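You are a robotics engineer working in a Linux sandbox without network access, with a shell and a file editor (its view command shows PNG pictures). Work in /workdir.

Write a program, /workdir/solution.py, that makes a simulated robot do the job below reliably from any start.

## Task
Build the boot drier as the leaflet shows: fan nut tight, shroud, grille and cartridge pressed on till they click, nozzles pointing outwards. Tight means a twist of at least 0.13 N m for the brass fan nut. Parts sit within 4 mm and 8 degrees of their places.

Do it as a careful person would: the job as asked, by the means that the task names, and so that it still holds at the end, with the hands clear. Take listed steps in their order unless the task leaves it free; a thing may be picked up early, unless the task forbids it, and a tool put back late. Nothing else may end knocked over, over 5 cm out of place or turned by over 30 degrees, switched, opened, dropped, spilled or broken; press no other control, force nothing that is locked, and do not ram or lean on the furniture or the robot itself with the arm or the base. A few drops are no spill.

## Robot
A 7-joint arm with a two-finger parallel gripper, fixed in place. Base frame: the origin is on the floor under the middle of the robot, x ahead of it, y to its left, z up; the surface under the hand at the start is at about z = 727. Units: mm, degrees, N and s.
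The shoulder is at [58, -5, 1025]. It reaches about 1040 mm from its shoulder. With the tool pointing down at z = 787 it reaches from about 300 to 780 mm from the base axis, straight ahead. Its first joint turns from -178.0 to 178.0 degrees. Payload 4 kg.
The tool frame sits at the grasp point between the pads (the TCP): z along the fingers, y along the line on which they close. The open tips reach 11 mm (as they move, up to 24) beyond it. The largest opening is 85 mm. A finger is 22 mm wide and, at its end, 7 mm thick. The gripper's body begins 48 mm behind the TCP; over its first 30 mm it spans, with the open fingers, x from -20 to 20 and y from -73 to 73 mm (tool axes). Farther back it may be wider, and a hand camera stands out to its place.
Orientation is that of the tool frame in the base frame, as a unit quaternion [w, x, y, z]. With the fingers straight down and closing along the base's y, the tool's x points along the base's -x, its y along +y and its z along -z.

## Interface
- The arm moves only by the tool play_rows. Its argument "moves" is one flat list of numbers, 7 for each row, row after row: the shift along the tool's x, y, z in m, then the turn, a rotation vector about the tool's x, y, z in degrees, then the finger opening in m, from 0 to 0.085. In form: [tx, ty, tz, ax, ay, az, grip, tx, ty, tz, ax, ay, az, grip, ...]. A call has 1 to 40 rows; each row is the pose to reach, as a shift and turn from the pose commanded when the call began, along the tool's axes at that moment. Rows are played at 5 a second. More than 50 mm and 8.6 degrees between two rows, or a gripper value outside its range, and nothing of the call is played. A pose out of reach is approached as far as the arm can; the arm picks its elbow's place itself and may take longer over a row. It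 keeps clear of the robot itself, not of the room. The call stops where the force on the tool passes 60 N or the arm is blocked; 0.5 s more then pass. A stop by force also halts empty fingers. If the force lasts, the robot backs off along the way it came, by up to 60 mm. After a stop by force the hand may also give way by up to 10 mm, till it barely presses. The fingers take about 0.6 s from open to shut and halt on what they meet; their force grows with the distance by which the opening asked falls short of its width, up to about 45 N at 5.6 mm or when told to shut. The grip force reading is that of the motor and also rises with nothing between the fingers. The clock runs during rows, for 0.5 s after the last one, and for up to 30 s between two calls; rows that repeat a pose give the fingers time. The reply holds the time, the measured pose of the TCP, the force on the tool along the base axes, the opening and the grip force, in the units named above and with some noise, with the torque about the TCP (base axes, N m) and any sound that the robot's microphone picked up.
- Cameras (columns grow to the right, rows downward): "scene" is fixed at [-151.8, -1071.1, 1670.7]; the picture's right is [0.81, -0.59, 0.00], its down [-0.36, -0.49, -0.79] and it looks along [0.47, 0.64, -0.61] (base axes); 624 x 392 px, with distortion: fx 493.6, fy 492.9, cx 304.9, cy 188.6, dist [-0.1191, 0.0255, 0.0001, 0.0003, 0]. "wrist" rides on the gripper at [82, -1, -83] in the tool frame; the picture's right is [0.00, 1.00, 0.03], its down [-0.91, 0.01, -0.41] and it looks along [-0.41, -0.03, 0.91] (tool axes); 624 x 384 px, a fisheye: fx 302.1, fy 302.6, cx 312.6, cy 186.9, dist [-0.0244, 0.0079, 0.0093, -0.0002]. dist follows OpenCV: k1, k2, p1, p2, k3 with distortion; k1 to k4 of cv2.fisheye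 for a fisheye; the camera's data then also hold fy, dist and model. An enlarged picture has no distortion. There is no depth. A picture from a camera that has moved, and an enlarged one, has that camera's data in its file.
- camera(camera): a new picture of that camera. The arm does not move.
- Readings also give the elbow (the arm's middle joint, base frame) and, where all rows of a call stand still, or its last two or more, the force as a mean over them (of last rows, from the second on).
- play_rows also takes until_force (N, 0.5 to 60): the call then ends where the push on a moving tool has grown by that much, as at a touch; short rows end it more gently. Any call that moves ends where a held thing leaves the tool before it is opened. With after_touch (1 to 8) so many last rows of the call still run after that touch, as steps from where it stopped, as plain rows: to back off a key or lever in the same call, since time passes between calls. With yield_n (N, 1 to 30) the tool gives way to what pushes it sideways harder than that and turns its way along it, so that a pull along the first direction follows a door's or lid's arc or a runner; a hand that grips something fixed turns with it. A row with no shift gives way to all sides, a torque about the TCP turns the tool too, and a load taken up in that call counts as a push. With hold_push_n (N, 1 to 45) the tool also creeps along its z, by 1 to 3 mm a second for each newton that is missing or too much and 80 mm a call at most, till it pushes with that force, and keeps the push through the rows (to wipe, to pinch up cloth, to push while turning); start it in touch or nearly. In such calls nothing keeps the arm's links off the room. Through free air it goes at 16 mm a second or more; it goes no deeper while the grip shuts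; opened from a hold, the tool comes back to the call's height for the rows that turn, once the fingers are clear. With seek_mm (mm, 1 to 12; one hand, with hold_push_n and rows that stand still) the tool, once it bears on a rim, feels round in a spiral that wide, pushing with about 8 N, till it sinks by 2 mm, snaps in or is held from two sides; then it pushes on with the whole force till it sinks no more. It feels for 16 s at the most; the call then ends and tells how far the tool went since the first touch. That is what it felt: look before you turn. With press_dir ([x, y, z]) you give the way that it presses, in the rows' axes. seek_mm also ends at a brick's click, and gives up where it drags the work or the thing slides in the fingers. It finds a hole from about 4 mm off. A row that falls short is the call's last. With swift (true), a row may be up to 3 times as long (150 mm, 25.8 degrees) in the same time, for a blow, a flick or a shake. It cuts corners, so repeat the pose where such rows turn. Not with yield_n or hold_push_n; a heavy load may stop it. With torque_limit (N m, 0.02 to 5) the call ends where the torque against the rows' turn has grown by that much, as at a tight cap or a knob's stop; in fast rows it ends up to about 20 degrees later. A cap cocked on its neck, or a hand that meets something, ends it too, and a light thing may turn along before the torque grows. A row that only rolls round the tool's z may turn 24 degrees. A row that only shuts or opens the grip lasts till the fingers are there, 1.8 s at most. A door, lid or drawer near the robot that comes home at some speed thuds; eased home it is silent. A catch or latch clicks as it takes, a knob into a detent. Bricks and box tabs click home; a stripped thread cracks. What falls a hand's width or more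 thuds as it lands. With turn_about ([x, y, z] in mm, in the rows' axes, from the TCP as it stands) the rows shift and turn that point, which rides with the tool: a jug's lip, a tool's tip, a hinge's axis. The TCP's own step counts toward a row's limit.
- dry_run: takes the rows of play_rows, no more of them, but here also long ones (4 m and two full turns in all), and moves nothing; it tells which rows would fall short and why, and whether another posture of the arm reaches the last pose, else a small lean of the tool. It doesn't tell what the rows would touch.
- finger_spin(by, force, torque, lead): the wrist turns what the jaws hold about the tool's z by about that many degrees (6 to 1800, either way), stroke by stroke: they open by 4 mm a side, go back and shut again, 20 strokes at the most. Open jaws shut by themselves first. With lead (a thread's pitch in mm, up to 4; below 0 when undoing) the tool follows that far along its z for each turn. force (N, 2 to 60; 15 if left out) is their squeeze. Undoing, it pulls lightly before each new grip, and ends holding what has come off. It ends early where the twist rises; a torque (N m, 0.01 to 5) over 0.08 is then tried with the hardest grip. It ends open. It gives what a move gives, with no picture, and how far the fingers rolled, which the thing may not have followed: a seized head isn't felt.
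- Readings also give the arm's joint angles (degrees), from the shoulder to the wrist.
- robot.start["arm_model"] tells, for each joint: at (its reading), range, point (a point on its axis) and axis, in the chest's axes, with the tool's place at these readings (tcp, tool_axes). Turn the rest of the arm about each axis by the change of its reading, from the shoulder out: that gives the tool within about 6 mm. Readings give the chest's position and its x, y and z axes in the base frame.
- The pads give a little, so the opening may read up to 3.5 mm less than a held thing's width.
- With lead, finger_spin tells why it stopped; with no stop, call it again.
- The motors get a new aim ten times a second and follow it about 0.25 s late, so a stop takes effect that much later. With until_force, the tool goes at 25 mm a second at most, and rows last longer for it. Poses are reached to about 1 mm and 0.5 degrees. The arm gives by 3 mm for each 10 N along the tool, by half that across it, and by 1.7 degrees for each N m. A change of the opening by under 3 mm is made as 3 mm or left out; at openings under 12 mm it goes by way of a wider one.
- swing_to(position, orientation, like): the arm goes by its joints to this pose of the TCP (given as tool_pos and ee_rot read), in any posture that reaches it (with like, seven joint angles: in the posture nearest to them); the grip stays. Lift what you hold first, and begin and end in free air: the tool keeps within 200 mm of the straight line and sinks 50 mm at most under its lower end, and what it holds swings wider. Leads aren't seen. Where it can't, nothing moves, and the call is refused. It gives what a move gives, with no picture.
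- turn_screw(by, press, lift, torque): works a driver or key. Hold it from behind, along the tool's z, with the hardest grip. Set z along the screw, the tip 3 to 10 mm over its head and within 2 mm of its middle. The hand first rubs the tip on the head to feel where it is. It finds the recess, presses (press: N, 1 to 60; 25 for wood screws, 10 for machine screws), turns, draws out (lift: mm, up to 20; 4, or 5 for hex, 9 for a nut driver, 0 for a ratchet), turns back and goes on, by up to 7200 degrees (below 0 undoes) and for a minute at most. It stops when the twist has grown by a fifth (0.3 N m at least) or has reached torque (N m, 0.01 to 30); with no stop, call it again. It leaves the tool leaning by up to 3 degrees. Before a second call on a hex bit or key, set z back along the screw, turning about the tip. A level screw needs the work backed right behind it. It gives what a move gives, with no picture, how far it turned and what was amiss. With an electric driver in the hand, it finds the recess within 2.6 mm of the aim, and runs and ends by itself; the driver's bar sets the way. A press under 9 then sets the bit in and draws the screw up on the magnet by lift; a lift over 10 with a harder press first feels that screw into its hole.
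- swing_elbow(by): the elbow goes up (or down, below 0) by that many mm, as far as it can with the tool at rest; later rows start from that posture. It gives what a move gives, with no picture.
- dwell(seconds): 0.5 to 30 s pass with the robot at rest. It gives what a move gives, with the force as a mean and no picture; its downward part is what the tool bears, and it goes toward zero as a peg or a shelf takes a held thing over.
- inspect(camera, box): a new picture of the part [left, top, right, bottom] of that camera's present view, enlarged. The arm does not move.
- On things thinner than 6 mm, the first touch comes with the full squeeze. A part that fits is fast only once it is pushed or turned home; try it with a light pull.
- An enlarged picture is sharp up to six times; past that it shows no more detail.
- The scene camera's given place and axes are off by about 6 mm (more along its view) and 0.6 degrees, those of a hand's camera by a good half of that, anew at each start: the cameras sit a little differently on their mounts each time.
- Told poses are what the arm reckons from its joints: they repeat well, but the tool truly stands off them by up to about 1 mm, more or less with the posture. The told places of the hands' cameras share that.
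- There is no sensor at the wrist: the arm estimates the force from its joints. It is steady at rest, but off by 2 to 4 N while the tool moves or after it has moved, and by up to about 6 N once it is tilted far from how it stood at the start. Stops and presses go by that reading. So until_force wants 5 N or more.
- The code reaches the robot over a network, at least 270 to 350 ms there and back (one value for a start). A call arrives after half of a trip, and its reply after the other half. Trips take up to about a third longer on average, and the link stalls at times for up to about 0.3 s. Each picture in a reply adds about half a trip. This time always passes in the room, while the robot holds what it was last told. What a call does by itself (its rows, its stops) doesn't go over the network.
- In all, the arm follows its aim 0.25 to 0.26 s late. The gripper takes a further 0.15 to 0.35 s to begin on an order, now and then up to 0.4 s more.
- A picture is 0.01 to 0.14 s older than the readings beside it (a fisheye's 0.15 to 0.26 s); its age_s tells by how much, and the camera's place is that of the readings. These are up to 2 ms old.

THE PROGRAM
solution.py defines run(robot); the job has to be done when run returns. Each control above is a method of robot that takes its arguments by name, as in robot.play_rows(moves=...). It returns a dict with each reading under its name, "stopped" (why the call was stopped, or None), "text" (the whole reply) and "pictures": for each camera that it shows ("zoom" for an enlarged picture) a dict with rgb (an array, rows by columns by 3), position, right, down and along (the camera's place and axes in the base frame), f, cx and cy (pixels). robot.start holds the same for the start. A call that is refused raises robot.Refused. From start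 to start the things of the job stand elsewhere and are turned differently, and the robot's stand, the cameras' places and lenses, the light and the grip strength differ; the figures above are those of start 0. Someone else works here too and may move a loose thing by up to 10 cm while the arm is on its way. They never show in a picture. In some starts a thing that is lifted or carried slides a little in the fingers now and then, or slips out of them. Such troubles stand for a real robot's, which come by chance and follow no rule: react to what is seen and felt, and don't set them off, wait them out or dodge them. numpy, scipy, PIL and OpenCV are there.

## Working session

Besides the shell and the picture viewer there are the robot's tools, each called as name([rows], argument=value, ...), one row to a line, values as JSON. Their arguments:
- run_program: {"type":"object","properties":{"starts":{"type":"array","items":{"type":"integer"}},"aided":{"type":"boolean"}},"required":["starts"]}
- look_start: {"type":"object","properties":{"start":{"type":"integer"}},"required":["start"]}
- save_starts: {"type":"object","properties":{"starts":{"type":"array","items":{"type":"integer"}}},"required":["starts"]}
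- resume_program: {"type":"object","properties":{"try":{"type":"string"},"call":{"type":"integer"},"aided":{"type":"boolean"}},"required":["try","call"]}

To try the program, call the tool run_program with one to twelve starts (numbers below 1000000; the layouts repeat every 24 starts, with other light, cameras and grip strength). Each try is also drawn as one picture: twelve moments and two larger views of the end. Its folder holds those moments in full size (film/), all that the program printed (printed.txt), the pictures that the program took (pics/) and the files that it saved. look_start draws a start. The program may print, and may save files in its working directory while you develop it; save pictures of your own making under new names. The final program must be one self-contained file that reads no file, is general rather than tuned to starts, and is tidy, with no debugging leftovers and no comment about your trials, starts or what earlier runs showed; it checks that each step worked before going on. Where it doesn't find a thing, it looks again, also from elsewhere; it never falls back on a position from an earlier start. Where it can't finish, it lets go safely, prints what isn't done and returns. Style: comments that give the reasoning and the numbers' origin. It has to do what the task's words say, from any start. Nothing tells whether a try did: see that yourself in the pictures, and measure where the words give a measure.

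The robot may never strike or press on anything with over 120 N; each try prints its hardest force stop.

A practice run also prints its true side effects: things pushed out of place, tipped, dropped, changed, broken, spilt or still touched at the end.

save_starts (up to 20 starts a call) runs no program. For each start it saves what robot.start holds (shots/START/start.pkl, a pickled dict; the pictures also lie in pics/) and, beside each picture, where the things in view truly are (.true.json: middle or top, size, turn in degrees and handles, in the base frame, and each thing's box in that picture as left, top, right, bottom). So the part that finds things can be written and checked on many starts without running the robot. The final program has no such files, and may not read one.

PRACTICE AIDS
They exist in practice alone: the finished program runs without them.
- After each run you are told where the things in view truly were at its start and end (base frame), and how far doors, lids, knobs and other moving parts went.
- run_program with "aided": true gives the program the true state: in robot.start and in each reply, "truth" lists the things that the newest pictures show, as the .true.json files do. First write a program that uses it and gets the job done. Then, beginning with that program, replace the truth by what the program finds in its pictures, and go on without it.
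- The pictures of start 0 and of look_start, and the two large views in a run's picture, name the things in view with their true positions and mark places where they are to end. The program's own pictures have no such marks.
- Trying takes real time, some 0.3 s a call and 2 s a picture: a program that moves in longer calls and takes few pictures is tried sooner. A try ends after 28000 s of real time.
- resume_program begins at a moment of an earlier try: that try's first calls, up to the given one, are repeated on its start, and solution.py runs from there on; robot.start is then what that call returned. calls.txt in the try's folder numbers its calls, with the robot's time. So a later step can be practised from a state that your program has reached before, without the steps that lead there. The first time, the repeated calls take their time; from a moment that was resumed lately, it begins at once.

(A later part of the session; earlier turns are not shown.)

```bash
cd /workdir; cat src/h_job.py
```

```text
# ---------------------------------------------------------------------------
# Taking and putting.
# ---------------------------------------------------------------------------

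SEEN = 0.3  # the score above which a close view confirms a thing that is expected there


class Handler(Scout):
    def __init__(self, robot):
        super().__init__(robot)
        self.puts = 0  # tries to put the load down since it was taken

    def reach(self, goal, stance):
        joints = nearest_posture(goal, stance.joints)
        if joints is None or not self.travel(goal, joints):
            self.scene.failures += [stance.tool] * 2
            raise Trouble('there is no clear way for the arm')

    def come_down(self, stance, thing, point):
        """Brings the open hand to a stance, corrected by a last look at the thing round a point. Gives the correction."""
        arm, scene = self.arm, self.scene
        arm.jaws(stance.opening)
        self.reach(stance.aside, stance)
        view = arm.picture(point, min(thing.kind.shape.radius, 50) + 30)
        # One view tells little of the height, and a thing that is pushed about keeps its own.
        trust = doubt((4, 4, 0.05), (0.02, 0.02, 0.5) if thing is scene.base else (0.5, 0.5, 5))
        where, score = fit(thing.kind, thing.pose, [view], scene.things(thing), (6, 3, 2), trust, thing.kind.marks)
        change = where @ inverse(thing.pose)
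        DBG('pick', view, [Thing(thing.kind, where)], score, apply(change, point) - point, gap(thing.pose, where)[1])
        if score < SEEN or length(apply(change, point) - point) > 5:
            thing.score = min(thing.score, LIKELY)
            self.unsure.append(point)
            raise Trouble(f'the {thing.kind.name} is not where it was seen')
        scene.move(thing, where)
        self.stance = stance
        self.check(arm.line(change @ blend(stance.tool, stance.aside, 0.95)))
        self.check(arm.line(change @ stance.tool, 25, until_force=10))
        return change

    def back_out(self):
        """Leaves the stance: with a load upwards, without one as the open hand came."""
        arm, stance, self.stance = self.arm, self.stance, None
        if stance:
            arm.relax()
            if not self.load:
                arm.jaws(stance.opening)
            way = (stance.above if self.load else stance.aside)[:3, 3] - stance.tool[:3, 3]
            done = (arm.pose - stance.tool)[:3, 3] @ way / HOVER ** 2
            # A part that sticks must not lift the base with it.
            firm = 10 if self.load and self.scene.on_base(self.load) else 30
            reply = arm.line(shift(*way * max(1 - done, 0)) @ arm.aim, 25, until_force=firm)
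            if self.load and 'force' in str(reply['stopped']):
                self.stance = stance
                self.work_home()
                self.let_go()
            self.check(reply)

    def grasp(self, plan):
        arm, part, width = self.arm, plan.part, plan.hold.width
        held = self.come_down(plan.pick, part, apply(plan.pick.tool, pinch(width))) @ plan.pick.tool
        arm.jaws(0)
        # The pads give, so the opening reads up to 3.5 mm short; and a part that is taken askew may square itself.
        if not 0.8 * width - 3.5 < arm.opening < width + 4:
            raise Trouble(f'the fingers did not get the {part.kind.name}')
        # Closing, the pads centre the part and make up for the hand's own small tilt.
        held = inverse(arm.pose) @ held
        held = shift(y=-apply(held, pinch(width))[1]) @ turn_about(pinch(width), aligning(held[:3, 1], (0, 1, 0))) @ held
        self.load, self.in_hand, self.width, self.puts = part, held @ inverse(plan.hold.tool), width, 0

    def work_home(self):
        """Pushes the load on along its axis, turning it to and fro as far as its shape lets it."""
        where = self.arm.pose @ self.in_hand
        if where[2, 2] > 0.95 and self.load.kind not in CLICKING:
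            self.arm.press(-where[:3, 2], 15, 4, 12 if self.load.kind.folds == ROUND else 1.5, where[:3, 3])

    def let_go(self):
        self.load.pose, self.load = self.arm.pose @ self.in_hand, None
        self.back_out()

    def measure_load(self, view):
        """Corrects the load's pose in the hand. It can have slid in the plane of the pads, or squared itself to them."""
        kind, tool = self.load.kind, self.arm.pose

        def fitted(where, spread):
            where, score = fit(kind, where, [view], (), (5, 3, 1.5, 1), doubt((spread, 1, spread), spread * np.array([0.5, 1, 0.5]), tool[:3, :3]))
            return Thing(kind, where, score)

        best = fitted(tool @ self.in_hand, 1)
        first = best.score
        if best.score < SURE + 0.1:
            slides = [((x, 0, z), (0, angle, 0)) for x, z, angle in itertools.product(*[range(-10, 11, 5)] * 2, range(-77, 78, 7))]
            slides += [((0, 0, 0), (skew, 0, 0)) for skew in range(-24, 25, 4)]
            starts = [tool @ shift(*way) @ turn_about(pinch(self.width), angles) @ self.in_hand for way, angles in slides]
            starts.sort(key=lambda where: -Match(kind, where, [view], (), 5).score(blur=1.5))
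            other = max((fitted(where, 3) for where in starts[:5]), key=lambda thing: thing.score)
            best = other if other.score > best.score + 0.1 else best
        DBG('held', None, None, first, best.score, (inverse(tool) @ best.pose)[:3, 3] - self.in_hand[:3, 3], rotation_vector(inverse(tool) @ best.pose @ inverse(self.in_hand)))
        if best.score < SEEN:
            raise Trouble(f'the {kind.name} is not in the fingers as it should be')
        self.load.pose, self.in_hand = best.pose, inverse(tool) @ best.pose

    def take_aim(self, seat, goal):
        """Measures the load and the seat in one picture, so that the errors of arm and camera cancel. Gives the goal."""
        arm, scene, support = self.arm, self.scene, seat.support
        view = arm.picture((apply(goal, seat.depth * UP) + self.load.middle) / 2, 85)
        self.measure_load(view)
        others = scene.things(support)
        if seat.depth and len(view.contour(support.kind.marks, support.pose, others)[0]) > 25:
            for reaches in ((5, 3, 1.5, 1), (12, 8, 5, 3, 1.5, 1))[:1 if self.stance else 2]:
                where, score = fit(support.kind, support.pose, [view], others, reaches, standing(support), support.kind.marks)
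                if score > LIKELY:
                    break
            DBG('seat', view, [self.load, Thing(support.kind, where)], score, apply(where @ inverse(support.pose) @ goal, seat.depth * UP) - apply(goal, seat.depth * UP), rotation_vector(where @ inverse(support.pose)))
            if score > SEEN:
                scene.move(support, where)
            elif not self.stance:  # from close by, the load may well hide too much
                self.puts += 1
                self.unsure.append(scene.base.middle)
                raise Trouble(f'the {support.kind.name} is not where it was seen')
        return seat.nearest(goal)

    def put(self, seat, stance):
        """Puts the load in a seat, unless it proves to have slid so far that the stance does not suit it any more."""
        arm, scene, part = self.arm, self.scene, self.load

        def tool_at(height):
            return shift(*seat.upward * height) @ goal @ inverse(self.in_hand)

        def short():
            self.check({'stopped': None})
            return (part.pose - goal)[:3, 3] @ seat.upward

        self.puts += 1
        self.reach(stance.above, stance)
        goal = self.take_aim(seat, stance.part)
        if np.any(np.greater(gap(tool_at(0), stance.tool), (6, 5))):
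            self.puts -= 0.5
            return
        self.stance = stance
        self.check(arm.line(tool_at(HOVER - 3)))
        self.check(arm.line(tool_at(seat.depth + 5), 25, until_force=10))
        goal = self.take_aim(seat, goal)
        self.check(arm.line(tool_at(seat.depth + 3)))
        arm.sounds = []
        arm.line(tool_at(-4), 12, until_force=8)
        if seat.depth and short() > max(seat.depth - 2.5, 2.5):  # it bears on the rim
            arm.press(-seat.upward, 10, 1, seek_mm=3)
        if short() > max(seat.depth - 2.5, 3):
            raise Trouble(f'the {part.kind.name} did not go in')
        clicks = seat.depth and part.kind in CLICKING
        if clicks and not arm.heard_click():
            arm.press(-seat.upward, 45)
        for _ in range(2):
            if seat.depth and short() > 2:
                self.work_home()
        home, part.clicked = short() < 2.5, clicks and arm.heard_click()
        DBG('off', None, None, (inverse(goal) @ part.pose)[:3, 3], arm.sounds)
        self.let_go()
        view = arm.picture(apply(goal, part.kind.shape.middle), 85)
        where, score = fit(part.kind, goal, [view], scene.things(part), (5, 3, 1.5), standing(part))
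        DBG('done', view, [Thing(part.kind, where)], score, (inverse(goal) @ where)[:3, 3], rotation_vector(inverse(goal) @ where))
        # A round part that went home has less play in its seat than one picture has error.
        part.pose = goal if home and seat.depth and part.kind.folds == ROUND else where
        if seat.support is scene.mat or not (part.clicked or home and score > LIKELY):
            self.unsure.append(part.middle)


def standing(thing):
    """What is known of a thing that stands on another: its height and, but for the play of a spigot, its tilt."""
    if thing.kind not in PEGS:
        return doubt((3, 3, 0.05), (0.02, 0.02, 0.5))
    tilt = 2.5 if thing.kind is NOZZLE else 0.8  # the snout weighs a nozzle down to one side
    return doubt((2, 2, 0.05), (tilt, tilt, 2), lever=apply(thing.pose, SPIGOT / 2 * UP) - thing.middle)


# ---------------------------------------------------------------------------
# The job.
# ---------------------------------------------------------------------------

TIGHT = 0.17  # N m: the task's 0.13 and the noise of two readings


class Fitter(Handler):
    def __init__(self, robot):
        super().__init__(robot)
        self.seats, self.home = [], (self.arm.pose, self.arm.joints)

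    def persist(self, step, tries=10):
        """Does a step, and after trouble does it again once the hand is out and the place has been looked at."""
        for _ in range(tries):
            try:
                self.back_out()
                return step()
            except (Trouble, self.arm.robot.Refused) as trouble:
                print(f'Trouble: {trouble}')
                if self.stance:
                    self.scene.failures.append(self.stance.tool)
                    self.unsure.append(self.stance.part[:3, 3])
        raise Trouble('too many tries')

    def review(self):
        """Looks at the places where something has gone wrong."""
        scene = self.scene
        while self.unsure:
            point = np.r_[self.unsure[0][:2], scene.level + (DECK + 30 if scene.over_base(self.unsure[0]) else 20)]
            self.arm.jaws(85)
            if scene.base.distance(point) < 30:
                self.inspect()
            self.study(point, 170)
            self.unsure = [other for other in self.unsure if length((other - point)[:2]) > 40]

    def inspect(self):
        """Measures the base and makes sure that what was built in is still there."""
        scene, views = self.scene, self.measure_base()
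        for seat in self.seats:
            part = seat.part
            if part and not part.clicked and len(Match(part.kind, part.pose, views, scene.things(part), 2).points) > 80:
                starts = part.pose, seat.place
                where, score = best_fit(part.kind, starts, views, scene.things(part), (9, 6, 3, 2), standing(part) / 4)
                DBG('built', None, None, part.kind.name, score, (inverse(part.pose) @ where)[:3, 3], gap(part.pose, where)[1])
                if score > LIKELY and part.kind in PEGS:
                    part.pose = where
                elif score < 0.2:
                    part.built_in, part.score, seat.part = False, LIKELY, None
                    self.unsure.append(part.middle)

    def set_down(self, *seats):
        """Takes the load towards the first of these seats that it can get to, or else to a rest."""
        obstacles, held = Obstacles(self.scene, self.load), Hold(0, inverse(self.in_hand), self.width)
        rests = obstacles.rests(self.load)
        for seat in (*seats, None) if self.puts < 4 else ():
            plan = obstacles.plan(self.load, seat, rests, held=held)
            if plan:
                return self.put(plan.seat, plan.place)
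        self.set_down_by_touch(apply(self.scene.mat.pose, obstacles.spots(self.load)[0]))

    def set_down_by_touch(self, spot):
        """Lowers the load over a free spot until it touches, however it may hang in the fingers."""
        arm, part = self.arm, self.load
        above = shift(*spot + (LONG.height + 35) * UP) @ turn(z=bearing(spot) + 180) @ turn(y=180)
        self.travel(above, min(postures(above), key=awkwardness))  # if there is no way, right here will have to do
        above = arm.aim
        arm.line(shift(z=spot[2] + 25 - above[2, 3]) @ above, 25, until_force=6)
        self.load = None
        self.scene.parts.remove(part)
        self.unsure.append(arm.pose[:3, 3])
        arm.jaws(85)
        self.check(arm.line(above))

    def carry(self, plan):
        DBG('plan', None, None, plan.part.kind.name, plan.cost, plan.hold.width, lean_of(plan.pick.tool), lean_of(plan.place.tool), plan.pick.opening, plan.place.opening, plan.seat.support.kind.name)
        self.grasp(plan)
        self.back_out()
        self.put(plan.seat, plan.place)

    def twist(self, nudge):
        """Tries the nut with the hardest grip. The arm's estimate holds steady at rest, so what it loses on opening was the twist."""
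        arm = self.arm
        arm.jaws(0)
        arm.play([nudge @ arm.aim])
        arm.rest(1)
        loaded = arm.torque
        arm.jaws(self.stance.opening)
        arm.rest(1)
        DBG('twist', None, None, (loaded - arm.torque)[2])
        return (loaded - arm.torque)[2]

    def screw_on(self, seat, nut):
        """Turns the nut, stroke by stroke, until it bears the twist. A far nut is only reached by a leaning hand."""
        def turned(angle):
            return turn_about(seat.goals[0][:3, 3], -angle * seat.upward)

        arm, width = self.arm, GRIPS[NUT][0].width
        stance = Obstacles(self.scene, nut).stroke(seat, width)
        if not stance:
            raise Trouble('the hand has no room to turn the nut')
        start = self.come_down(stance, self.scene.base, nut.middle) @ stance.tool
        arm.sounds = []
        for done in range(0, round(1.5 * THREAD * 360), STROKE):
            arm.jaws(width - 2)  # a light grip, which slips before the thread comes to harm
            stopped = arm.play([turned(angle) @ start for angle in np.linspace(0, STROKE, 13)[1:]], torque_limit=0.3)['stopped']
            if stopped:
                arm.aim = arm.pose
            arm.jaws(stance.opening)
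            if (stopped or done > (THREAD - 1) * 360) and any(self.twist(turned(angle)) > TIGHT for angle in (1.2, 2.4)):
                break
            self.check(arm.line(start))
        else:
            raise Trouble('the fan nut does not come tight')
        DBG('tight', None, None, done, arm.sounds)
        self.back_out()
        nut.pose = shift(*-THREAD * seat.upward) @ seat.goals[0]

    def press_home(self, seat, part):
        """Pushes on a part's top with the finger tips, harder than a grip on its sides can."""
        arm, opening, obstacles = self.arm, CLICKING[part.kind], Obstacles(self.scene, part)
        for lean in (0, 8, 16, 24):
            # A leaning tip touches with its corner, so that is brought over the middle.
            hold = shift(z=part.kind.height + seat.depth + 3) @ turn(y=180 + lean) @ shift(min(lean, 10), 0, -finger_reach(opening))
            stance = obstacles.best_stance(part.kind, seat.goals, Hold(0, hold, opening), seat.upward)
            if stance:
                break
        else:
            raise Trouble(f'the hand has no room to press the {part.kind.name}')
        tool = self.come_down(stance._replace(opening=opening), self.scene.base, part.middle) @ stance.tool
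        arm.sounds = []
        arm.line(shift(*-(seat.depth + 8) * seat.upward) @ tool, 12, until_force=8)
        arm.press(-seat.upward, 53)
        short = (arm.pose - tool)[:3, 3] @ seat.upward + seat.depth + 3
        DBG('pressed', None, None, short, arm.sounds)
        self.back_out()
        if not arm.heard_click() and abs(short) > 2:
            raise Trouble(f'the {part.kind.name} does not click home')

    def fill_seat(self):
        """Fills the first empty seat, by as many moves as it takes to turn or free a part for it."""
        scene = self.scene
        for _ in range(12):
            if not self.load:
                self.review()
            seat = self.empty_seats()[0]
            if self.load:
                self.set_down(*[seat] * (seat.kind is self.load.kind and self.puts < 2))
                continue
            part = next((part for part in scene.loose(seat.kind) if seat.holds(part.pose)), None)
            if part:
                if part.kind is NUT:
                    self.screw_on(seat, part)
                elif part.kind in CLICKING and not part.clicked:
                    self.press_home(seat, part)
                    part.pose = seat.nearest(part.pose)
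                return seat.fill(part)
            plan = next_move(scene, self.empty_seats())
            if not plan:
                for part in scene.loose(seat.kind):
                    part.score = min(part.score, LIKELY)
                self.arm.jaws(85)
                self.search([seat.kind], (np.random.uniform(380, 520),))
                plan = next_move(scene, self.empty_seats())
            if not plan:
                raise Trouble(f'no {seat.kind.name} was found that the hand can take')
            self.carry(plan)
        raise Trouble('the moves lead nowhere')

    def empty_seats(self):
        return [seat for seat in self.seats if not seat.part]

    def build(self):
        self.persist(self.survey, 3)
        self.unsure = []
        self.seats = leaflet(self.scene.base)
        for _ in range(2 * len(self.seats)):
            self.persist(self.fill_seat)
            if not self.empty_seats():
                self.arm.jaws(85)
                self.persist(self.inspect, 2)
            if not self.empty_seats():
                break

    def withdraw(self):
        for _ in range(6):
            if self.load:
                self.set_down()
        self.travel(*self.home)


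def run(robot):
    fitter = Fitter(robot)
    for stage in (fitter.build, lambda: fitter.persist(fitter.withdraw, 5)):
        try:
            stage()
        except Trouble as trouble:
            print(f'Giving up: {trouble}')
    left = [seat.kind.name for seat in fitter.empty_seats()] if fitter.seats else ['everything']
    print(f'Not fitted: {", ".join(left)}.' if left else 'The boot drier is built.')
```

```bash
cd /workdir; cat src/g_worker.py; cat dev/tail.py; cat mk.sh
```

```text
# ---------------------------------------------------------------------------
# Getting about and looking.
# ---------------------------------------------------------------------------

TABLE = 727.0  # about the table's height, as the robot's description gives it; the cameras find the true one


class Trouble(Exception):
    """A step did not go as planned."""


def bearing(point):
    return np.degrees(np.arctan2(point[1], point[0]))


def table_colour(views):
    """The table is grey and fills most of each picture, so the middle colour is the camera's cast."""
    pixels = np.vstack([view.image[::8, ::8].reshape(-1, 3) for view in views])
    pixels = pixels[(pixels.max(1) < 240) & (pixels.min(1) > 25)]
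    return np.median(pixels / pixels.mean(1, keepdims=True), 0)


class Scout:
    """Moves the arm clear of what is known, and keeps that knowledge up to date."""

    def __init__(self, robot):
        self.arm, self.scene = Arm(robot), None
        self.load, self.in_hand, self.width = None, np.eye(4), 0  # the part that is held, its pose in the tool frame, its width
        self.stance = None  # the one that the hand is down at, and has to back out of
        self.unsure = []  # points round which things may not be as they are believed to be

    def check(self, reply):
        """Makes sure that a move ran to its end and that the load is still there."""
        trouble = reply['stopped']
        if self.load:
            self.load.pose = self.arm.pose @ self.in_hand
            if self.arm.opening < self.width / 2 - 0.5 or 'left the tool' in str(trouble):
                self.scene.parts.remove(self.load)
                self.scene.lost += [Thing(self.load.kind, self.stance.part)] if self.stance else []
                trouble, self.load = f'the {self.load.kind.name} has slipped out of the fingers', None
        if trouble:
            self.unsure.append(apply(self.arm.pose, 20 * UP))
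            raise Trouble(trouble)

    def travel(self, goal, joints):
        """Swings to a pose by a clear way. Tells whether there was one."""
        arm, refused, obstacles = self.arm, [], self.scene and Obstacles(self.scene, self.load)
        shapes = [(hand(round(arm.opening)).shape, np.eye(4))] + ([(self.load.kind.shape, self.in_hand)] if self.load else [])
        if obstacles and any(obstacles.room(shape, arm.pose @ offset) < 1 for shape, offset in shapes):
            self.check(arm.line(shift(z=HOVER) @ arm.aim, until_force=15))
        if np.all(np.less(gap(arm.pose, goal), (10, 3))):
            self.check(arm.line(goal))
            return True
        while len(refused) < (4 if obstacles else 1):
            stops = obstacles.route((arm.pose, arm.joints), (goal, joints), shapes, refused) if obstacles else [(goal, joints)]
            try:
                for stop in stops or ():
                    refused.append(stop[1])
                    self.check(arm.swing(*stop))
                    refused.pop()
                return bool(stops)
            except arm.robot.Refused:
                pass
        return False

    def look(self, point, radius, eyes):
        """A list with one view of a ball, from the best of these (cost, eye, heading) that can be reached, or with none."""
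        arm, choices = self.arm, []
        for cost, eye, heading in eyes:
            tool = arm.looking(eye, point, bearing(point) + heading)
            choices += [(cost + awkwardness(q) + np.abs(q - arm.joints).max() / 200, tool, q) for q in postures(tool)]
        obstacles, tries = self.scene and Obstacles(self.scene), 4
        for _, tool, joints in sorted(choices, key=lambda c: c[0]):
            if tries and (not obstacles or obstacles.crowding(hand(85).shape, tool, 15) + obstacles.forearm_crowding(joints) < 1):
                if self.travel(tool, joints):
                    return [arm.picture(point, radius)]
                tries -= 1
        return []

    def look_down(self, point, height, radius):
        """A view from overhead, or from as near to that as the arm reaches."""
        return self.look(point, radius, [(abs(back) / 100, point + height * UP - back * unit(point * (1, 1, 0)), 0)
                                         for back in range(-40, 400, 40)])

    def look_around(self, point, radius, sides=((180, 10, 0), (110, 35, 0), (-110, 35, 0))):
        """Views from several sides. Each is a bearing (180 is the robot's side), a lean and the camera's heading."""
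        views, near = [], (-40, -20, 0, 20, 40)
        for side, lean, heading in sides:
            views += self.look(point, radius, [
                ((abs(aside) + abs(roll)) / 30 + abs(steeper) / 10 + farther / 60,
                 apply(shift(*point) @ turn(z=bearing(point) + side + aside) @ turn(y=lean - steeper), (200 + radius + farther) * UP),
                 heading + roll)
                for aside, roll, steeper, farther in itertools.product(near, near, (10, 0, -10, -20), (0, 100))])
        return views

    def scan(self, height):
        """Views from a grid over the mat and a hand's width round it; each place is in two to four of them."""
        return [view for i, x in enumerate((-480, -255, -30, 195, 420)) for y in (-150, 50, 250)[::(-1) ** i]
                for view in self.look_down(apply(self.scene.mat.pose, (x, y, 0)), height, 235)]

    def find_workplace(self):
        """Finds the base and the mat from high up: first straight ahead, then more to the sides, then nearer."""
        views = []
        for places in ([(630, -200), (630, 20), (630, 240)], [(500, 450), (760, 0), (500, -450)], [(450, -150), (450, 150)]):
            views += [view for x, y in places for view in self.look_down(np.array([x, y, TABLE]), 550, 330)]
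            self.arm.white = table_colour(views)
            for view in views:
                view.white, view.colours = self.arm.white, {}
            base = find_base(views, TABLE + MAT_HEIGHT)
            mat = base and find_mat(views, base)
            if mat:
                return mat, base
        raise Trouble('the base and its mat were not found')

    def survey(self):
        arm = self.arm
        scene = self.scene = Scene(*self.find_workplace())
        views = self.scan(480)
        scene.map_strangers(views)
        sides = (100, 35, 0), (180, 15, 120), (180, 40, 0), (180, 15, -120), (-100, 35, 0)
        close = self.look_around(apply(scene.base.pose, 65 * UP), 140, sides)
        arm.mount_error = calibrate(scene, views + close, arm.mount_error)
        if min(scene.base.score, scene.mat.score) < LIKELY:
            arm.mount_error = np.eye(4)
            raise Trouble('the views of the base and its mat do not agree')
        scene.update(views, scene.in_the_open)
        scene.map_strangers(views)
        self.search(PARTS, (400,))
        scene.map_strangers(views)

    def study(self, point, radius=110):
        self.scene.update(self.look_around(point, radius), self.scene.in_the_open)

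    def search(self, kinds, heights):
        """Looks closer at doubtful finds. While a part of these kinds is missing, scans the table again from each height."""
        scene, studied = self.scene, []
        for height in (*heights, None):
            for _ in range(8):
                hints = [hint for hint in scene.hints if scene.missing(hint.kind)]
                leads = [lead for lead in scene.doubtful() + hints if lead.kind in kinds
                         and all(length(lead.middle - point) > 50 for point in studied)]
                if leads:
                    studied.append(max(leads, key=lambda lead: lead.score).middle)
                    self.study(studied[-1])
            scene.hints = []
            if not height or not any(map(scene.missing, kinds)):
                break
            scene.update(self.scan(height), scene.in_the_open)

    def measure_base(self):
        """Measures the base from three sides, and gives these views. If it is not where it was, finds it from high up."""
        scene = self.scene
        for _ in range(3):
            top = max(apply(inverse(scene.base.pose), thing.skin)[:, 2].max()
                      for thing in (scene.base, *filter(scene.on_base, scene.parts)))
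            views = self.look_around(apply(scene.base.pose, (DECK + top) / 2 * UP), 130 + top / 3)
            # The more is built in, the less shows of the base itself; but all except the ducts sit on it with hardly any play.
            firm = [part for part in scene.parts if part.built_in and part.kind not in PEGS]
            riders, others = [(part.kind, inverse(scene.base.pose) @ part.pose) for part in firm], set(scene.parts) - set(firm)
            starts = scene.base.pose, fit(BASE, scene.base.pose, views, others, (14, 10, 7, 4), doubt(10, 4), None, riders)[0]
            where, score = best_fit(BASE, starts, views, others, (3, 2, 1.5), doubt(3, 1), BASE.marks, riders)
            DBG('base', None, None, score, (inverse(scene.base.pose) @ where)[:3, 3], rotation_vector(inverse(scene.base.pose) @ where))
            if score > LIKELY:
                scene.move(scene.base, where)
                return views
            for thing, found in zip((scene.mat, scene.base), self.find_workplace()):
                scene.move(thing, found.pose)
        raise Trouble('the base could not be measured')


# ======== development hooks (not in the final program) ========
import sys, pickle, time, contextlib, traceback
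np.set_printoptions(precision=2, suppress=True, linewidth=200)
_S = dict(n=0, calls=0, t0=time.time(), clock=0, views=[], fitter=None)
def _draw(v, things):
    im = v.rgb.copy()
    for t in things:
        p, _ = v.contour(t.kind.shape, t.pose, [o for o in things if o is not t])
        for u in v.project(p): cv2.circle(im, tuple(np.round(u * 8).astype(int).tolist()), 7, (255, 0, 0) if t.kind.colour != 'orange' else (0, 0, 255), -1, cv2.LINE_AA, 3)
    return im
def DBG(tag, view, things, *a):
    if view is not None:
        _S['n'] += 1; tag = '%03d_%s' % (_S['n'], tag); cv2.imwrite('d%s.jpg' % tag, _draw(view, things)[..., ::-1]); tag += ' v%d' % (len(_S['views']) - 1)
    if tag in ('plan', 'noplan', 'pull'):
        sc = _S['fitter'].scene; a0 = _S['fitter'].arm
        pickle.dump(dict(things=[(t.kind.name, t.pose, t.score, t.built_in) for t in sc.things()], strangers=sc.strangers.astype(np.float16), err=a0.mount_error, white=a0.white, lens=a0.lens, mount=a0.mount), open('state%d.pkl' % _S['calls'], 'wb'))
    print('#%d %.0fs/%.0f' % (_S['calls'], _S['clock'], time.time() - _S['t0']), tag, *[round(float(x), 2) if isinstance(x, (float, np.floating)) else x for x in a], flush=True)
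class _Spy:
    def __init__(s, r): s.r = r; s.start = r.start; s.Refused = r.Refused; s.f = open('moves.txt', 'w')
    def __getattr__(s, name):
        def call(**k):
            try: r = getattr(s.r, name)(**k)
            except s.Refused as e: print('REFUSED', name, e, np.round(k.get('like', 0)), _S['fitter'].arm.joints, flush=True); raise
            _S['calls'] += 1; _S['clock'] = r.get('clock', _S['clock']); m = k.pop('moves', None)
            if name not in ('inspect', 'camera'):
                std = ('clock', 'tool_pos', 'ee_rot', 'wrist_force', 'ft_torque', 'opening', 'finger_force', 'joint angles', 'elbow', 'chest position', 'chest axes', 'text', 'pictures', 'truth', 'mean force')
                print(_S['calls'], _S['clock'], name, k if name != 'swing_to' else '', '%d %s' % (len(m) // 7, np.array(m[-7:]) * [1e3, 1e3, 1e3, 1, 1, 1, 1e3]) if m else '', '->', r['tool_pos'], 'F', r['wrist_force'], 'T', r['ft_torque'], r['opening'], 'q', np.round(r['joint angles']), {a: str(b).replace('the force on the tool changed by as much as was asked; the commanded pose now lies on the row\'s line, as far along as the tool got', 'FORCE') for a, b in r.items() if a not in std and b and not a.startswith(('joints allow', 'stopped in'))}, file=s.f, flush=True)
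            return r
        return call
_p0 = Arm.picture
def _p1(self, *a):
    v = _p0(self, *a); f = _S['fitter']
    _S['views'].append(0)
    with open('views.pkl', 'ab') as out: pickle.dump(dict(jpg=cv2.imencode('.png', v.rgb)[1], told=v.told, frame=v.frame, f=v.f, centre=v.centre, white=v.white, tool=self.pose, opening=self.opening, call=_S['calls'],
                            things=[(t.kind.name, t.pose, t.score, t.built_in) for t in f.scene.things()] if f.scene else [], load=f.load and (f.scene.things().index(f.load), f.in_hand)), out)
    return v
Arm.picture = _p1
_i0 = Scout.__init__
def _i1(self, robot): _i0(self, robot); _S['fitter'] = self
Scout.__init__ = _i1
_u0 = Scene.update
def _u1(self, views, *a):
    _u0(self, views, *a); DBG('update', None, None, len(views), 'base %.2f mat %.2f' % (self.base.score, self.mat.score), ' '.join('%s %.2f' % (p.kind.name.replace('fan ', '')[:3], p.score) for p in self.parts if not p.built_in and p.score < .65), 'MISSING', [k.name for k in PARTS if self.missing(k)])
Scene.update = _u1
_n0 = next_move
def next_move(scene, seats):
    plan = _n0(scene, seats)
    if not plan: DBG('noplan', None, None, seats[0].kind.name)
    return plan
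_run = run
def run(robot):
    with contextlib.redirect_stdout(open('out.txt', 'w')):
        try: _run(_Spy(robot))
        except Exception: print('CRASH', traceback.format_exc())
        finally: DBG('end', None, None, __import__('resource').getrusage(0).ru_maxrss // 1024, 'MB')
#!/bin/sh
# dev build: src + hooks + optional extra line(s)
cd /workdir; cat src/*.py dev/tail.py > solution.py; for x in "$@"; do echo "$x" >> solution.py; done; python -c "
import runpy; runpy.run_path('solution.py')" && wc -l solution.py
```

```bash
cd /workdir; cat src/f_planning.py
```

```text
# ---------------------------------------------------------------------------
# Planning: where the hand has room, how it can hold a part, and its way there.
# A cost of 1 is a slight drawback, such as a hand that leans by 60 degrees.
# ---------------------------------------------------------------------------

HOVER = 55.0  # the hand goes straight over this last stretch; that is more than any part is sunk or overlapped
AMPLE = 25.0  # room beyond this is all the same
STROKE = 90  # a turn of the nut that keeps the camera off the leaflet and the last joint off its ends
MOVE, EASY, HOPELESS = 1.0, 4.5, 24.0  # costs of taking a part at all, and of its whole way
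# Where a way may pass near each of its ends: so far higher, nearer to the robot and to its left.
DETOURS = [(30, 0, 0), (70, 0, 0), (130, 0, 0), (120, 60, 0), (200, 40, 0), (200, 130, 0), (280, 90, 0), (280, 220, 0), (50, 120, 0),
           *((rise, inward, side * aside) for rise, inward, aside in ((30, 0, 90), (130, 30, 130), (260, 90, 130)) for side in (1, -1))]
FOREARM_SHAPE = Shape([cylinder(100, -50, FOREARM + 50)], 15)

# Where the pads can hold a part: a frame midway between them whose y is the way they close, the width there,
# how far the tips may go past that point (most first; less lets the hand lean more), and a cost.
Grip = collections.namedtuple('Grip', 'frame width depths cost')


def grips(frame, width, depths, cost=0.0):
    """A grip, and the same with the hand the other way round."""
    return [Grip(frame @ turn(z=yaw), width, depths, cost) for yaw in (0, 180)]


def by_ends(kind):
    return grips(shift(z=kind.height / 2) @ turn(x=90), kind.height, (6, 0), 1.5)


GRIPS = {
    ROTOR: [Grip(shift(z=21), 18, (5, 2), 0), Grip(shift(z=9), 48, (5, 2, -1), 0.3)],
    NUT: [Grip(shift(z=6.5), 21.5, (4, 1, -2), 0), *by_ends(NUT)],
    SHROUD: [Grip(shift(z=54), 58, (12, 6), 0), Grip(shift(z=34), 58, (8, 3), 1), *grips(shift(0, 27.7, 60), 3, (6,), 3),
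             *by_ends(SHROUD)],
    FILTER: [Grip(shift(z=17), 14, (4, 1, -2), 0), Grip(shift(z=5), 50.7, (3, 0), 1)],
    CARTRIDGE: [Grip(shift(z=24), 26, (10, 7, 4, 2), 0), *by_ends(CARTRIDGE)],
    GRILLE: [Grip(shift(z=13), 58, (5, 2, -1, -3), 0)],
    DISH: [*(Grip(shift(x, 0, 9), 58, (5.5, 3, 0, -3), abs(x) / 40) for x in (0, -24, 24)),
           *grips(shift(40.5, 0, 11) @ turn(z=90), 3, (5, 2), 1.5)],
    LONG: [Grip(shift(z=100), 32, (12, 8, 4), 0), Grip(shift(z=70), 32, (8, 4), 1), Grip(shift(z=34), 32, (8, 4), 2)],
    SHORT: [Grip(shift(z=56), 32, (12, 8, 4), 0), Grip(shift(z=34), 32, (8, 4), 1), *by_ends(SHORT)],
    # With the camera over the snout, the snout hides the hole that the nozzle is to go in.
    NOZZLE: [*(Grip(place @ turn(z=yaw), 34, (14, 9, 4), cost + yaw / 120)
               for place, cost in ((shift(3, 0, 54.5), 0), (shift(28, 0, 72), 0.7)) for yaw in (0, 180)),
             *(grip for y in (-6, 6) for z in (27, 31, 34) for grip in grips(shift(0, y, z) @ turn(z=90), 32, (6, 2, -1), 0.5)),
             *(grip for z in (30, 48) for grip in grips(SNOUT @ shift(z=z) @ turn(z=90), 25, (9, 5), 2))],
}

# The hand at a grip: the part's pose, the tool's, the joints, the opening with which it comes or leaves
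# empty, the pose from or to which it does so, and the pose over it with the part lifted.
Stance = collections.namedtuple('Stance', 'cost part tool joints opening aside above')
Hold = collections.namedtuple('Hold', 'cost tool width')  # with the tool's pose in the part's frame
Plan = collections.namedtuple('Plan', 'cost part hold pick seat place')  # one move, with the cost of those to follow


def between_pads(kind, hold, width):
    """The y, in the tool frame, of a part's points that lie well within the pads."""
    x, y, z = apply(inverse(hold), kind.shape.skin).T
    return y[(np.abs(x) < 10) & (np.abs(z - finger_reach(width) + 20) < 18.5)]


def tightness(kind, hold, width):
    """A cost for a hand that comes close to the part elsewhere than with its pads."""
    skin = apply(inverse(hold), kind.shape.skin)
    if hand(round(width + 5)).shape.distance(skin).min() < 1.5:
        return np.inf
    return 2 * ramp(hand(round(width + 12)).shape.distance(skin).min(), 5.5, 1.5)


@functools.lru_cache(None)
def holds(kind):
    """Each grip at each depth and lean at which the pads lie on the part's widest stretch."""
    found = []
    for grip, lean in itertools.product(GRIPS[kind], np.arange(-180, 180, 7.5)):
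        for depth in grip.depths:
            tool = grip.frame @ turn(y=180 + lean) @ shift(z=depth - finger_reach(grip.width))
            y = between_pads(kind, tool, grip.width)
            if grip.width < 6 or all(np.any(np.abs(side * y - grip.width / 2) < 0.7) for side in (1, -1)):
                found.append(Hold(grip.cost + (grip.depths[0] - depth) / 8 + tightness(kind, tool, grip.width), tool, grip.width))
    return [hold for hold in found if hold.cost < np.inf]


@functools.lru_cache(None)
def skewed_holds(kind):
    """Holds with the pads askew, so that they pinch the part by two edges. That will do to fetch it."""
    found = []
    for hold, skew in itertools.product(holds(kind)[::1 + len(holds(kind)) // 500], (-24, -12, 12, 24)):
        tool = hold.tool @ turn_about(pinch(hold.width), (skew, 0, 0))
        y = np.r_[0, between_pads(kind, tool, hold.width)]
        tool, width = tool @ shift(y=(y.max() + y.min()) / 2), np.ptp(y)
        if 0.95 * hold.width < width < min(hold.width + 10, 72):
            found.append(Hold(hold.cost + 2 + abs(skew) / 8 + tightness(kind, tool, width), tool, width))
    return [hold for hold in found if hold.cost < np.inf]


def alike(kind, where):
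    """The poses that the kind's symmetry makes the same. Those of a round part include the ones with y level."""
    if kind.folds == ROUND and abs(where[2, 2]) < 0.995:
        where = where @ turn(z=np.degrees(np.arctan2(where[2, 1], where[2, 0])))
    return [where @ turn(z=angle) for angle in np.arange(0, 360, 360 / (kind.folds or 24))]


def lean_of(tool):
    return angle_between(tool[..., :3, 2], -UP)


class Seat:
    """A place for a part: its poses on a thing, or on the part in another seat, and how deep it goes in or on."""

    def __init__(self, kind, under, offsets, depth=0.0):
        self.kind, self.under, self.depth, self.part = kind, under, depth, None
        self.offsets = np.reshape([same for offset in offsets for same in alike(kind, offset)], (-1, 4, 4))

    @property
    def support(self):
        return self.under.part if isinstance(self.under, Seat) else self.under

    @property
    def goals(self):
        return self.support.pose @ self.offsets

    @property
    def upward(self):
        return self.support.pose[:3, 2]

    @property
    def place(self):
        """Where its part is going to be, even if the seat under it is empty yet."""
        return (self.support.pose if self.support else self.under.place) @ self.offsets[0]

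    def nearest(self, where):
        return min(self.goals, key=lambda goal: sum(gap(goal, where)))

    def fill(self, part):
        """Notes that a part is built in. Of its like poses it gets the first goal's, from which the seats on it count."""
        self.part, part.built_in = part, True
        part.pose = min(alike(self.kind, part.pose), key=lambda where: gap(where, self.goals[0])[1])

    def holds(self, where):
        """Whether a part is in this seat, with a margin to the task's 4 mm and 8 degrees. One that clicks may stand proud yet."""
        goal = self.nearest(where)
        x, y, z = (inverse(goal) @ where)[:3, 3]
        proud = self.depth - 1.5 if self.kind in CLICKING else 3.5
        return np.hypot(x, y) < 3.5 and -10 < z < proud and difference(self.kind, goal, where)[1] < 7


def leaflet(base):
    """The seats in the leaflet's order. Within a step the far sockets come first, so that nothing is reached over."""
    sockets = sorted(SOCKETS, key=lambda socket: -length((base.pose @ socket)[:2, 3]))
    longs = [Seat(LONG, base, [socket @ shift(z=SOCKET_TOP - SPIGOT)], SPIGOT) for socket in sockets]
    shorts = [Seat(SHORT, seat, [shift(z=LONG.height - SPIGOT)], SPIGOT) for seat in longs if seat.offsets[0, 0, 3] < 0]
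    nozzles = []
    for seat in longs:
        top = next((short for short in shorts if short.under is seat), seat)
        nozzles.append(Seat(NOZZLE, top, [shift(z=top.kind.height - SPIGOT) @ turn(z=0 if top is seat else 180)], SPIGOT))
    return [Seat(ROTOR, base, [SHAFT @ shift(z=59)], 37),
            Seat(NUT, base, [SHAFT @ shift(z=85 + THREAD)], 11 - THREAD),
            Seat(SHROUD, base, [SHAFT @ shift(z=DECK)], 7),
            Seat(FILTER, base, [SHAFT @ shift(z=DECK + LEDGE)], SHROUD.height - LEDGE),
            Seat(GRILLE, base, [SHAFT @ shift(z=DECK + SHROUD.height - 6)], 6),
            Seat(CARTRIDGE, base, [WELL @ shift(z=54)], 10),
            *(Seat(DISH, base, [socket @ shift(z=DECK)], SOCKET_TOP - DECK) for socket in sockets),
            *longs, *shorts, *nozzles]


def cheapest_way(guesses, price, bound, patience):
    """The cost and the nodes of the cheapest way from node 0 to node 1; no nodes if it costs more than the bound.

    `guesses` maps each leg, a rising pair of nodes, to the least that it can cost. Its true price takes long to
    work out, so that is asked only for the way that looks best. With each `patience` of prices asked, the legs
    that are still unknown are taken to cost 1 more.
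    """
    number = {leg: n for n, leg in enumerate(guesses)}
    ends, costs = np.array(list(guesses), int).reshape(-1, 2).T, np.array(list(guesses.values()), float)
    unknown, size = np.ones(len(costs), bool), ends.max(initial=1) + 1
    while True:
        graph = sparse.csr_matrix((costs + unknown * np.sum(~unknown) / patience, ends), (size, size))
        totals, onward = csgraph.dijkstra(graph, False, 1, True, limit=bound)
        if totals[0] > bound:
            return np.inf, []
        way = [0]
        while way[-1] != 1:
            way.append(onward[way[-1]])
        legs = [number[min(leg), max(leg)] for leg in itertools.pairwise(way)]
        # The two end legs fail most often.
        leg = next((leg for leg in (legs[0], *legs[::-1]) if unknown[leg]), None)
        if leg is None:
            return totals[0], way
        costs[leg], unknown[leg] = price(*ends[:, leg]), False


class Obstacles:
    """All that the arm has to keep clear of, but for some things, and with some more."""

    def __init__(self, scene, *but, more=()):
        points = np.vstack([thing.skin for thing in (*scene.things(*but), *more)])
        self.scene, self.points, self.stances = scene, points[scene.height(points) > 1], {}

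    def room(self, shape, where):
        """The least distance of a shape from the table, the mat and the known things."""
        p = apply(inverse(where), self.points)
        p = p[np.all((p > shape.bounds[0] - AMPLE) & (p < shape.bounds[1] + AMPLE), 1)]
        return min(shape.distance(p).min(initial=AMPLE), self.scene.height(apply(where, shape.corners)).min())

    def intrusion(self, shape, where):
        """A cost for coming near strangers. Their map errs on the safe side, so this forbids nothing."""
        return (max(AMPLE - self.scene.from_strangers(apply(where, shape.skin)).min(), 0) / 15) ** 2

    def crowding(self, shape, where, least):
        room = self.room(shape, where)
        return np.inf if room < least else 3 * ramp(room, least + 12, least) ** 2 + self.intrusion(shape, where)

    def forearm_crowding(self, joints):
        tool, elbow = forward(joints)
        wrist = apply(tool, -HAND_LENGTH * UP)
        return self.crowding(FOREARM_SHAPE, shift(*elbow) @ turn(*aligning(UP, wrist - elbow)), 10)

    def stance(self, kind, where, hold, upward):
        """How the hand can stand at a hold on a part that comes or leaves along `upward`, or None."""
        def room_if_open(shape, T):
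            return min(self.room(shape, T), shape.distance(apply(inverse(T) @ where, kind.shape.skin)).min())

        tool, width, shut = where @ hold.tool, hold.width, hand(round(hold.width))
        if self.room(shut.tips, tool) < 1.5:
            return None
        # The fingers open only so far that they have as much room outside as inside.
        play = max(itertools.takewhile(lambda play: room_if_open(hand(min(round(width + 3.5 * play), 96)).tips, tool) > 1,
                                       (2, 3, 5, 8, 11)), default=0)
        if not play:
            return None
        opening, above, best = min(round(width + 2 * play), 85), shift(*upward * HOVER) @ tool, None
        cost = 3 / play + self.slant(tool) + self.crowding(hand(opening).bulk, tool, 4)
        if cost == np.inf or any(self.room(shut.shape, blend(tool, above, share)) < 1.5 for share in (0.3, 0.6, 1)):
            return None
        # Better not to lift what lies under something else, nor to do again what has failed.
        cost += 3 * (self.room(kind.shape, shift(*upward * 0.8 * HOVER) @ where) < -1)
        cost += 2 * sum(np.all(np.less(gap(tool, failure), (12, 20))) for failure in self.scene.failures)
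        for way in (-tool[:3, 2], unit(upward - tool[:3, 1] * (upward @ tool[:3, 1]))):
            aside = shift(*way * HOVER) @ tool
            if best or any(room_if_open(hand(opening).shape, blend(tool, aside, share)) < 1.5 for share in (0.15, 0.3, 0.6, 1)):
                continue
            ends = postures(aside), postures(above)
            for joints in sorted(postures(tool), key=awkwardness) if all(map(len, ends)) else ():
                steps = np.array([joints, *(rows[np.argmin(length(rows - joints))] for rows in ends)])
                total = cost + awkwardness(steps).max()
                if np.abs(steps - joints).max() < 2 * BENT and (not best or total < best.cost):
                    total += self.forearm_crowding(joints)
                    if total < (best.cost if best else np.inf):
                        best = Stance(total, where, tool, joints, opening, aside, above)
        return best

    @staticmethod
    def slant(tools):
        """A cost for a hand that leans, for one finger being lower than the other, and for a camera too low to see much."""
        cost = (lean_of(tools) / 60) ** 2 + 4 * tools[..., 2, 1] ** 2 + 3 * ramp(tools[..., 2, 0], -0.4, -0.9) ** 2
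        return np.where(lean_of(tools) < 82, cost, np.inf)

    def least_cost(self, tools):
        """What stances at these poses of the tool cost at least. No stance has more play than that of 0.3."""
        wrists = tools[..., :3, 3] - HAND_LENGTH * tools[..., :3, 2]
        lowest = tools[..., 2, 3] + np.min(tools[..., 2, :3] @ HAND_HULL.T, -1)
        possible = (length(wrists - SHOULDER) < UPPER_ARM + FOREARM - 4) & (lowest > self.scene.level - MAT_HEIGHT)
        return np.where(possible, self.slant(tools) + 0.3, np.inf)

    def best_stance(self, kind, poses, hold, upward):
        """The cheapest stance at one of these poses of a part, or None."""
        key, tools = (np.asarray(poses).tobytes(), hold.tool.tobytes()), np.asarray(poses) @ hold.tool
        if key not in self.stances:
            best, costs = None, self.least_cost(tools)
            costs += [awkwardness(postures(tool)).min(initial=np.inf) if cost < np.inf else 0 for tool, cost in zip(tools, costs)]
            for i in np.argsort(costs):
                if costs[i] < (best.cost - 0.1 if best else np.inf):
                    stance = self.stance(kind, poses[i], hold, upward)
                    best = stance if stance and (not best or stance.cost < best.cost) else best
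            self.stances[key] = best
        return self.stances[key]

    def plan(self, part, seat, rests=(), bound=HOPELESS, held=None, more_holds=()):
        """The first move on the cheapest way of a part to a seat, with new grips at these rests where that pays, or None.

        With no seat the way ends at a handy rest. `held` is the hold that the hand has on the part already.
        """
        def stance(place, hold):
            return self.best_stance(part.kind, places[place].goals, choice[hold - len(places)], places[place].upward if place else UP)

        def price(place, hold):
            if hold < len(places) or held and not place:
                return guesses[place, hold]
            return stance(place, hold).cost + halves[hold - len(places)] if stance(place, hold) else np.inf

        # The nodes are the places, then the holds; a move is two legs.
        places, choice = [Seat(part.kind, part, [np.eye(4)]), seat, *rests], [*filter(None, [held]), *holds(part.kind), *more_holds]
        tools, halves = np.array([hold.tool for hold in choice]), np.array([hold.cost + MOVE for hold in choice]) / 2
        guesses = {(0, len(places)): MOVE / 2} if held else {}
        for i, place in enumerate(places):
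            if place and (i or not held):
                costs = self.least_cost(place.goals[:, None] @ tools).min(0) + halves
                guesses.update({(i, len(places) + k): costs[k] for k in np.flatnonzero(costs < bound)})
            if i > 1 and not seat:
                guesses[1, i] = self.remoteness(place.goals[0] @ shift(*part.kind.shape.middle))
        cost, way = cheapest_way(guesses, price, bound, 250)
        if not way:
            return None
        pick = None if held else stance(0, way[1])
        return Plan(cost, part, choice[way[1] - len(places)], pick, places[way[2]], stance(way[2], way[1]))

    def remoteness(self, where):
        """A cost for a place being close to the base, or far from the 560 mm at which the arm has most choice."""
        return 0.1 + ((length(where[:2, 3]) - 560) / 140) ** 2 + 3 * ramp(self.scene.base.distance(where[:3, 3]), 130, 30) ** 2

    def stroke(self, seat, width):
        """The stance from which the hand has most room for a clockwise stroke on the nut, or None."""
        arcs = []
        for lean in (0, 10, -10, 20, -20, 30, -30):
            # The tips stay 3.5 mm over the rotor's hub, and the nut comes down between the pads.
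            hold = Hold(0, shift(z=3.5 - THREAD) @ turn(y=180 + lean) @ shift(z=-finger_reach(width)), width)
            ring = [self.best_stance(NUT, [goal], hold, seat.upward) for goal in seat.goals[::-1]]
            arcs += [(ring * 2)[i:i + len(ring) * STROKE // 360 + 1] for i in range(len(ring))]
        arcs = [arc for arc in arcs if all(arc) and np.abs(np.diff([stance.joints for stance in arc], axis=0)).max() < 2 * BENT]
        return min(arcs, key=lambda arc: max(stance.cost for stance in arc))[0] if arcs else None

    def spots(self, part, spare=()):
        """Three roomy and handy points of the mat, the best first, clear also of some things that are to come."""
        grid = np.array(list(itertools.product(range(-390, 391, 30), range(-120, 121, 30), [0])))
        points = apply(self.scene.mat.pose, grid)
        taken = np.vstack([self.points, *(thing.skin for thing in spare)])
        room = spatial.cKDTree(taken[self.scene.height(taken) < LONG.height + AMPLE, :2]).query(points[:, :2])[0]
        costs = ([self.remoteness(shift(*point)) for point in points] + length(points - part.middle) / 500
                 - np.minimum(room, 110) / 25 + 100 * (room < part.kind.shape.radius + 8))
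        spots = []
        for i in np.argsort(costs):
            if len(spots) < 3 and all(length(grid[i] - spot) > 80 for spot in spots):
                spots.append(grid[i])
        return spots

    def rests(self, part, spare=()):
        """Seats where a part can be set down meanwhile, upright or on its side, clear of some things that are to come."""
        scene, kind = self.scene, part.kind
        faces = [turn(z=yaw) @ side for yaw in range(0, 360, 30) for side in ([turn(x=90), turn(x=-90)] if kind is NOZZLE else [turn(y=90)])]
        if kind in PEGS:  # these stand firmly only in a rack
            seats = [Seat(kind, scene.mat, [hole @ turn(z=yaw)], 18) for hole in RACK_HOLES for yaw in range(0, 360 // kind.folds, 90)]
        else:
            seats, faces = [], [turn(z=yaw) for yaw in range(0, 180, 30 if kind.folds else 180)] + faces
        for spot, face in itertools.product(self.spots(part, spare), faces):
            offset = shift(*spot) @ face @ shift(*-kind.shape.middle)
            seats.append(Seat(kind, scene.mat, [shift(z=-apply(offset, kind.shape.corners)[:, 2].min()) @ offset]))
        things = Obstacles(scene, part, more=spare)
        return [seat for seat in seats
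                if all(things.room(kind.shape, shift(z=seat.depth + height) @ seat.place) > 4 for height in (5, 25, 45))]

    def leg_cost(self, start, end, shapes):
        """A cost for swinging from one posture to another with these (shape, pose in the tool frame) pairs."""
        path = joint_path(start, end, 1.5)
        cost = 0.5 + np.sum(length(np.diff([forward(joints)[0][:3, 3] for joints in path], axis=0))) / 1000 + len(path) / 200
        # A part may have been moved since it was seen, so the way should lead over the tallest, too;
        # but what is carried should not have far to fall.
        lofty = LONG.height + 10 if len(shapes) == 1 else SHROUD.height
        for joints in sorted(path, key=lambda joints: np.sum(joints) % 1):  # out of order, a clash shows sooner
            tool = forward(joints)[0]
            for shape, offset in shapes:
                room = self.room(shape, tool @ offset)
                low = ramp(apply(tool @ offset, shape.corners)[:, 2].min() - self.scene.level, lofty, lofty - 60)
                cost += (np.inf if room < 1 else 0) + 3 * ramp(room, AMPLE, 0) ** 3 + 0.2 * low + self.intrusion(shape, tool @ offset) / 3
            cost += self.forearm_crowding(joints)
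            if cost == np.inf:
                break
        return cost

    def route(self, start, goal, shapes, refused):
        """Stops of (pose, joints) on a clear way from one such stop to another, or none. Refused legs are left out."""
        stops = [start, goal]
        for (tool, joints), (rise, inward, aside) in itertools.product((start, goal), DETOURS):
            outward = unit(tool[:3, 3] * (1, 1, 0))
            stop = shift(*rise * UP - inward * outward + aside * np.cross(UP, outward)) @ tool
            near = nearest_posture(stop, joints)
            if near is not None and near[1] > -10 and self.leg_cost(near, near, shapes) < np.inf:
                stops.append((stop, near))
        guesses = {(i, k): 0.5 + gap(a[0], b[0])[0] / 1000 + np.abs(a[1] - b[1]).max() / 600
                   for (i, a), (k, b) in itertools.combinations(enumerate(stops), 2)
                   if i or not any(np.allclose(b[1], joints, atol=3) for joints in refused)}
        _, way = cheapest_way(guesses, lambda i, k: self.leg_cost(stops[i][1], stops[k][1], shapes), 200, 6)
        return [stops[i] for i in way[1:]]


def cheapest(scene, parts, planner, bound=HOPELESS):
    """The best of the plans that planner(obstacles, part, bound) makes for some parts."""
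    best = None
    for part in parts:
        best = planner(Obstacles(scene, part), part, best.cost - 0.2 if best else bound) or best
    return best


def clear_away(scene, parts, spare=(), depth=2):
    """A move that takes one of these parts to a handy place, or else a part that is in the way of that; or None."""
    def fetch(obstacles, part, bound):
        return obstacles.plan(part, None, Obstacles(scene, part).rests(part, spare), bound, more_holds=more_holds(part.kind))

    loose = [part for part in scene.parts if not part.built_in]
    for more_holds in (lambda kind: (), skewed_holds):
        plan = cheapest(scene, parts, fetch)
        for part in parts if depth else ():
            wish = None if plan else fetch(Obstacles(scene, *loose), part, HOPELESS)
            if wish:
                hands = [Thing(hand(wish.pick.opening), tool) for tool in (wish.pick.tool, wish.pick.aside, wish.pick.above)]
                in_the_way = [other for other in loose if other is not part and min(h.distance(other.skin).min() for h in hands) < 6]
                plan = clear_away(scene, in_the_way, [*spare, *hands], depth - 1)
        if plan:
            return plan
    return None


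def next_move(scene, seats):
    """The move that does most towards filling the first of these empty seats, or None."""
    def direct(obstacles, part, bound):
        return obstacles.plan(part, seat, (), bound)

    def roundabout(obstacles, part, bound):
        return obstacles.plan(part, seat, obstacles.rests(part), bound)

    seat, loose = seats[0], [part for part in scene.parts if not part.built_in]
    # What has fallen on the base goes first, whatever it is.
    strays = list(filter(scene.on_base, loose))
    plan = clear_away(scene, [part for part in strays if part.kind is not seat.kind])
    # Before the ducts stand, what they would cut off from the hand is fetched from behind them.
    for part in [part for part in loose if part.kind in PEGS and seat.kind is LONG]:
        coming = [Thing(later.kind, later.place) for later in seats if PEGS.index(later.kind) <= PEGS.index(part.kind)]
        if not (plan or part.fetched or Obstacles(scene, *loose, more=coming).plan(part, Seat(part.kind, part, [np.eye(4)]), (), EASY + 1)):
            plan, part.fetched = clear_away(scene, [part], coming), True
    if plan:
        return plan
    parts = [part for part in strays if part.kind is seat.kind] or scene.loose(seat.kind)
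    return cheapest(scene, parts, direct, EASY) or cheapest(scene, parts, roundabout) or clear_away(scene, parts)
```

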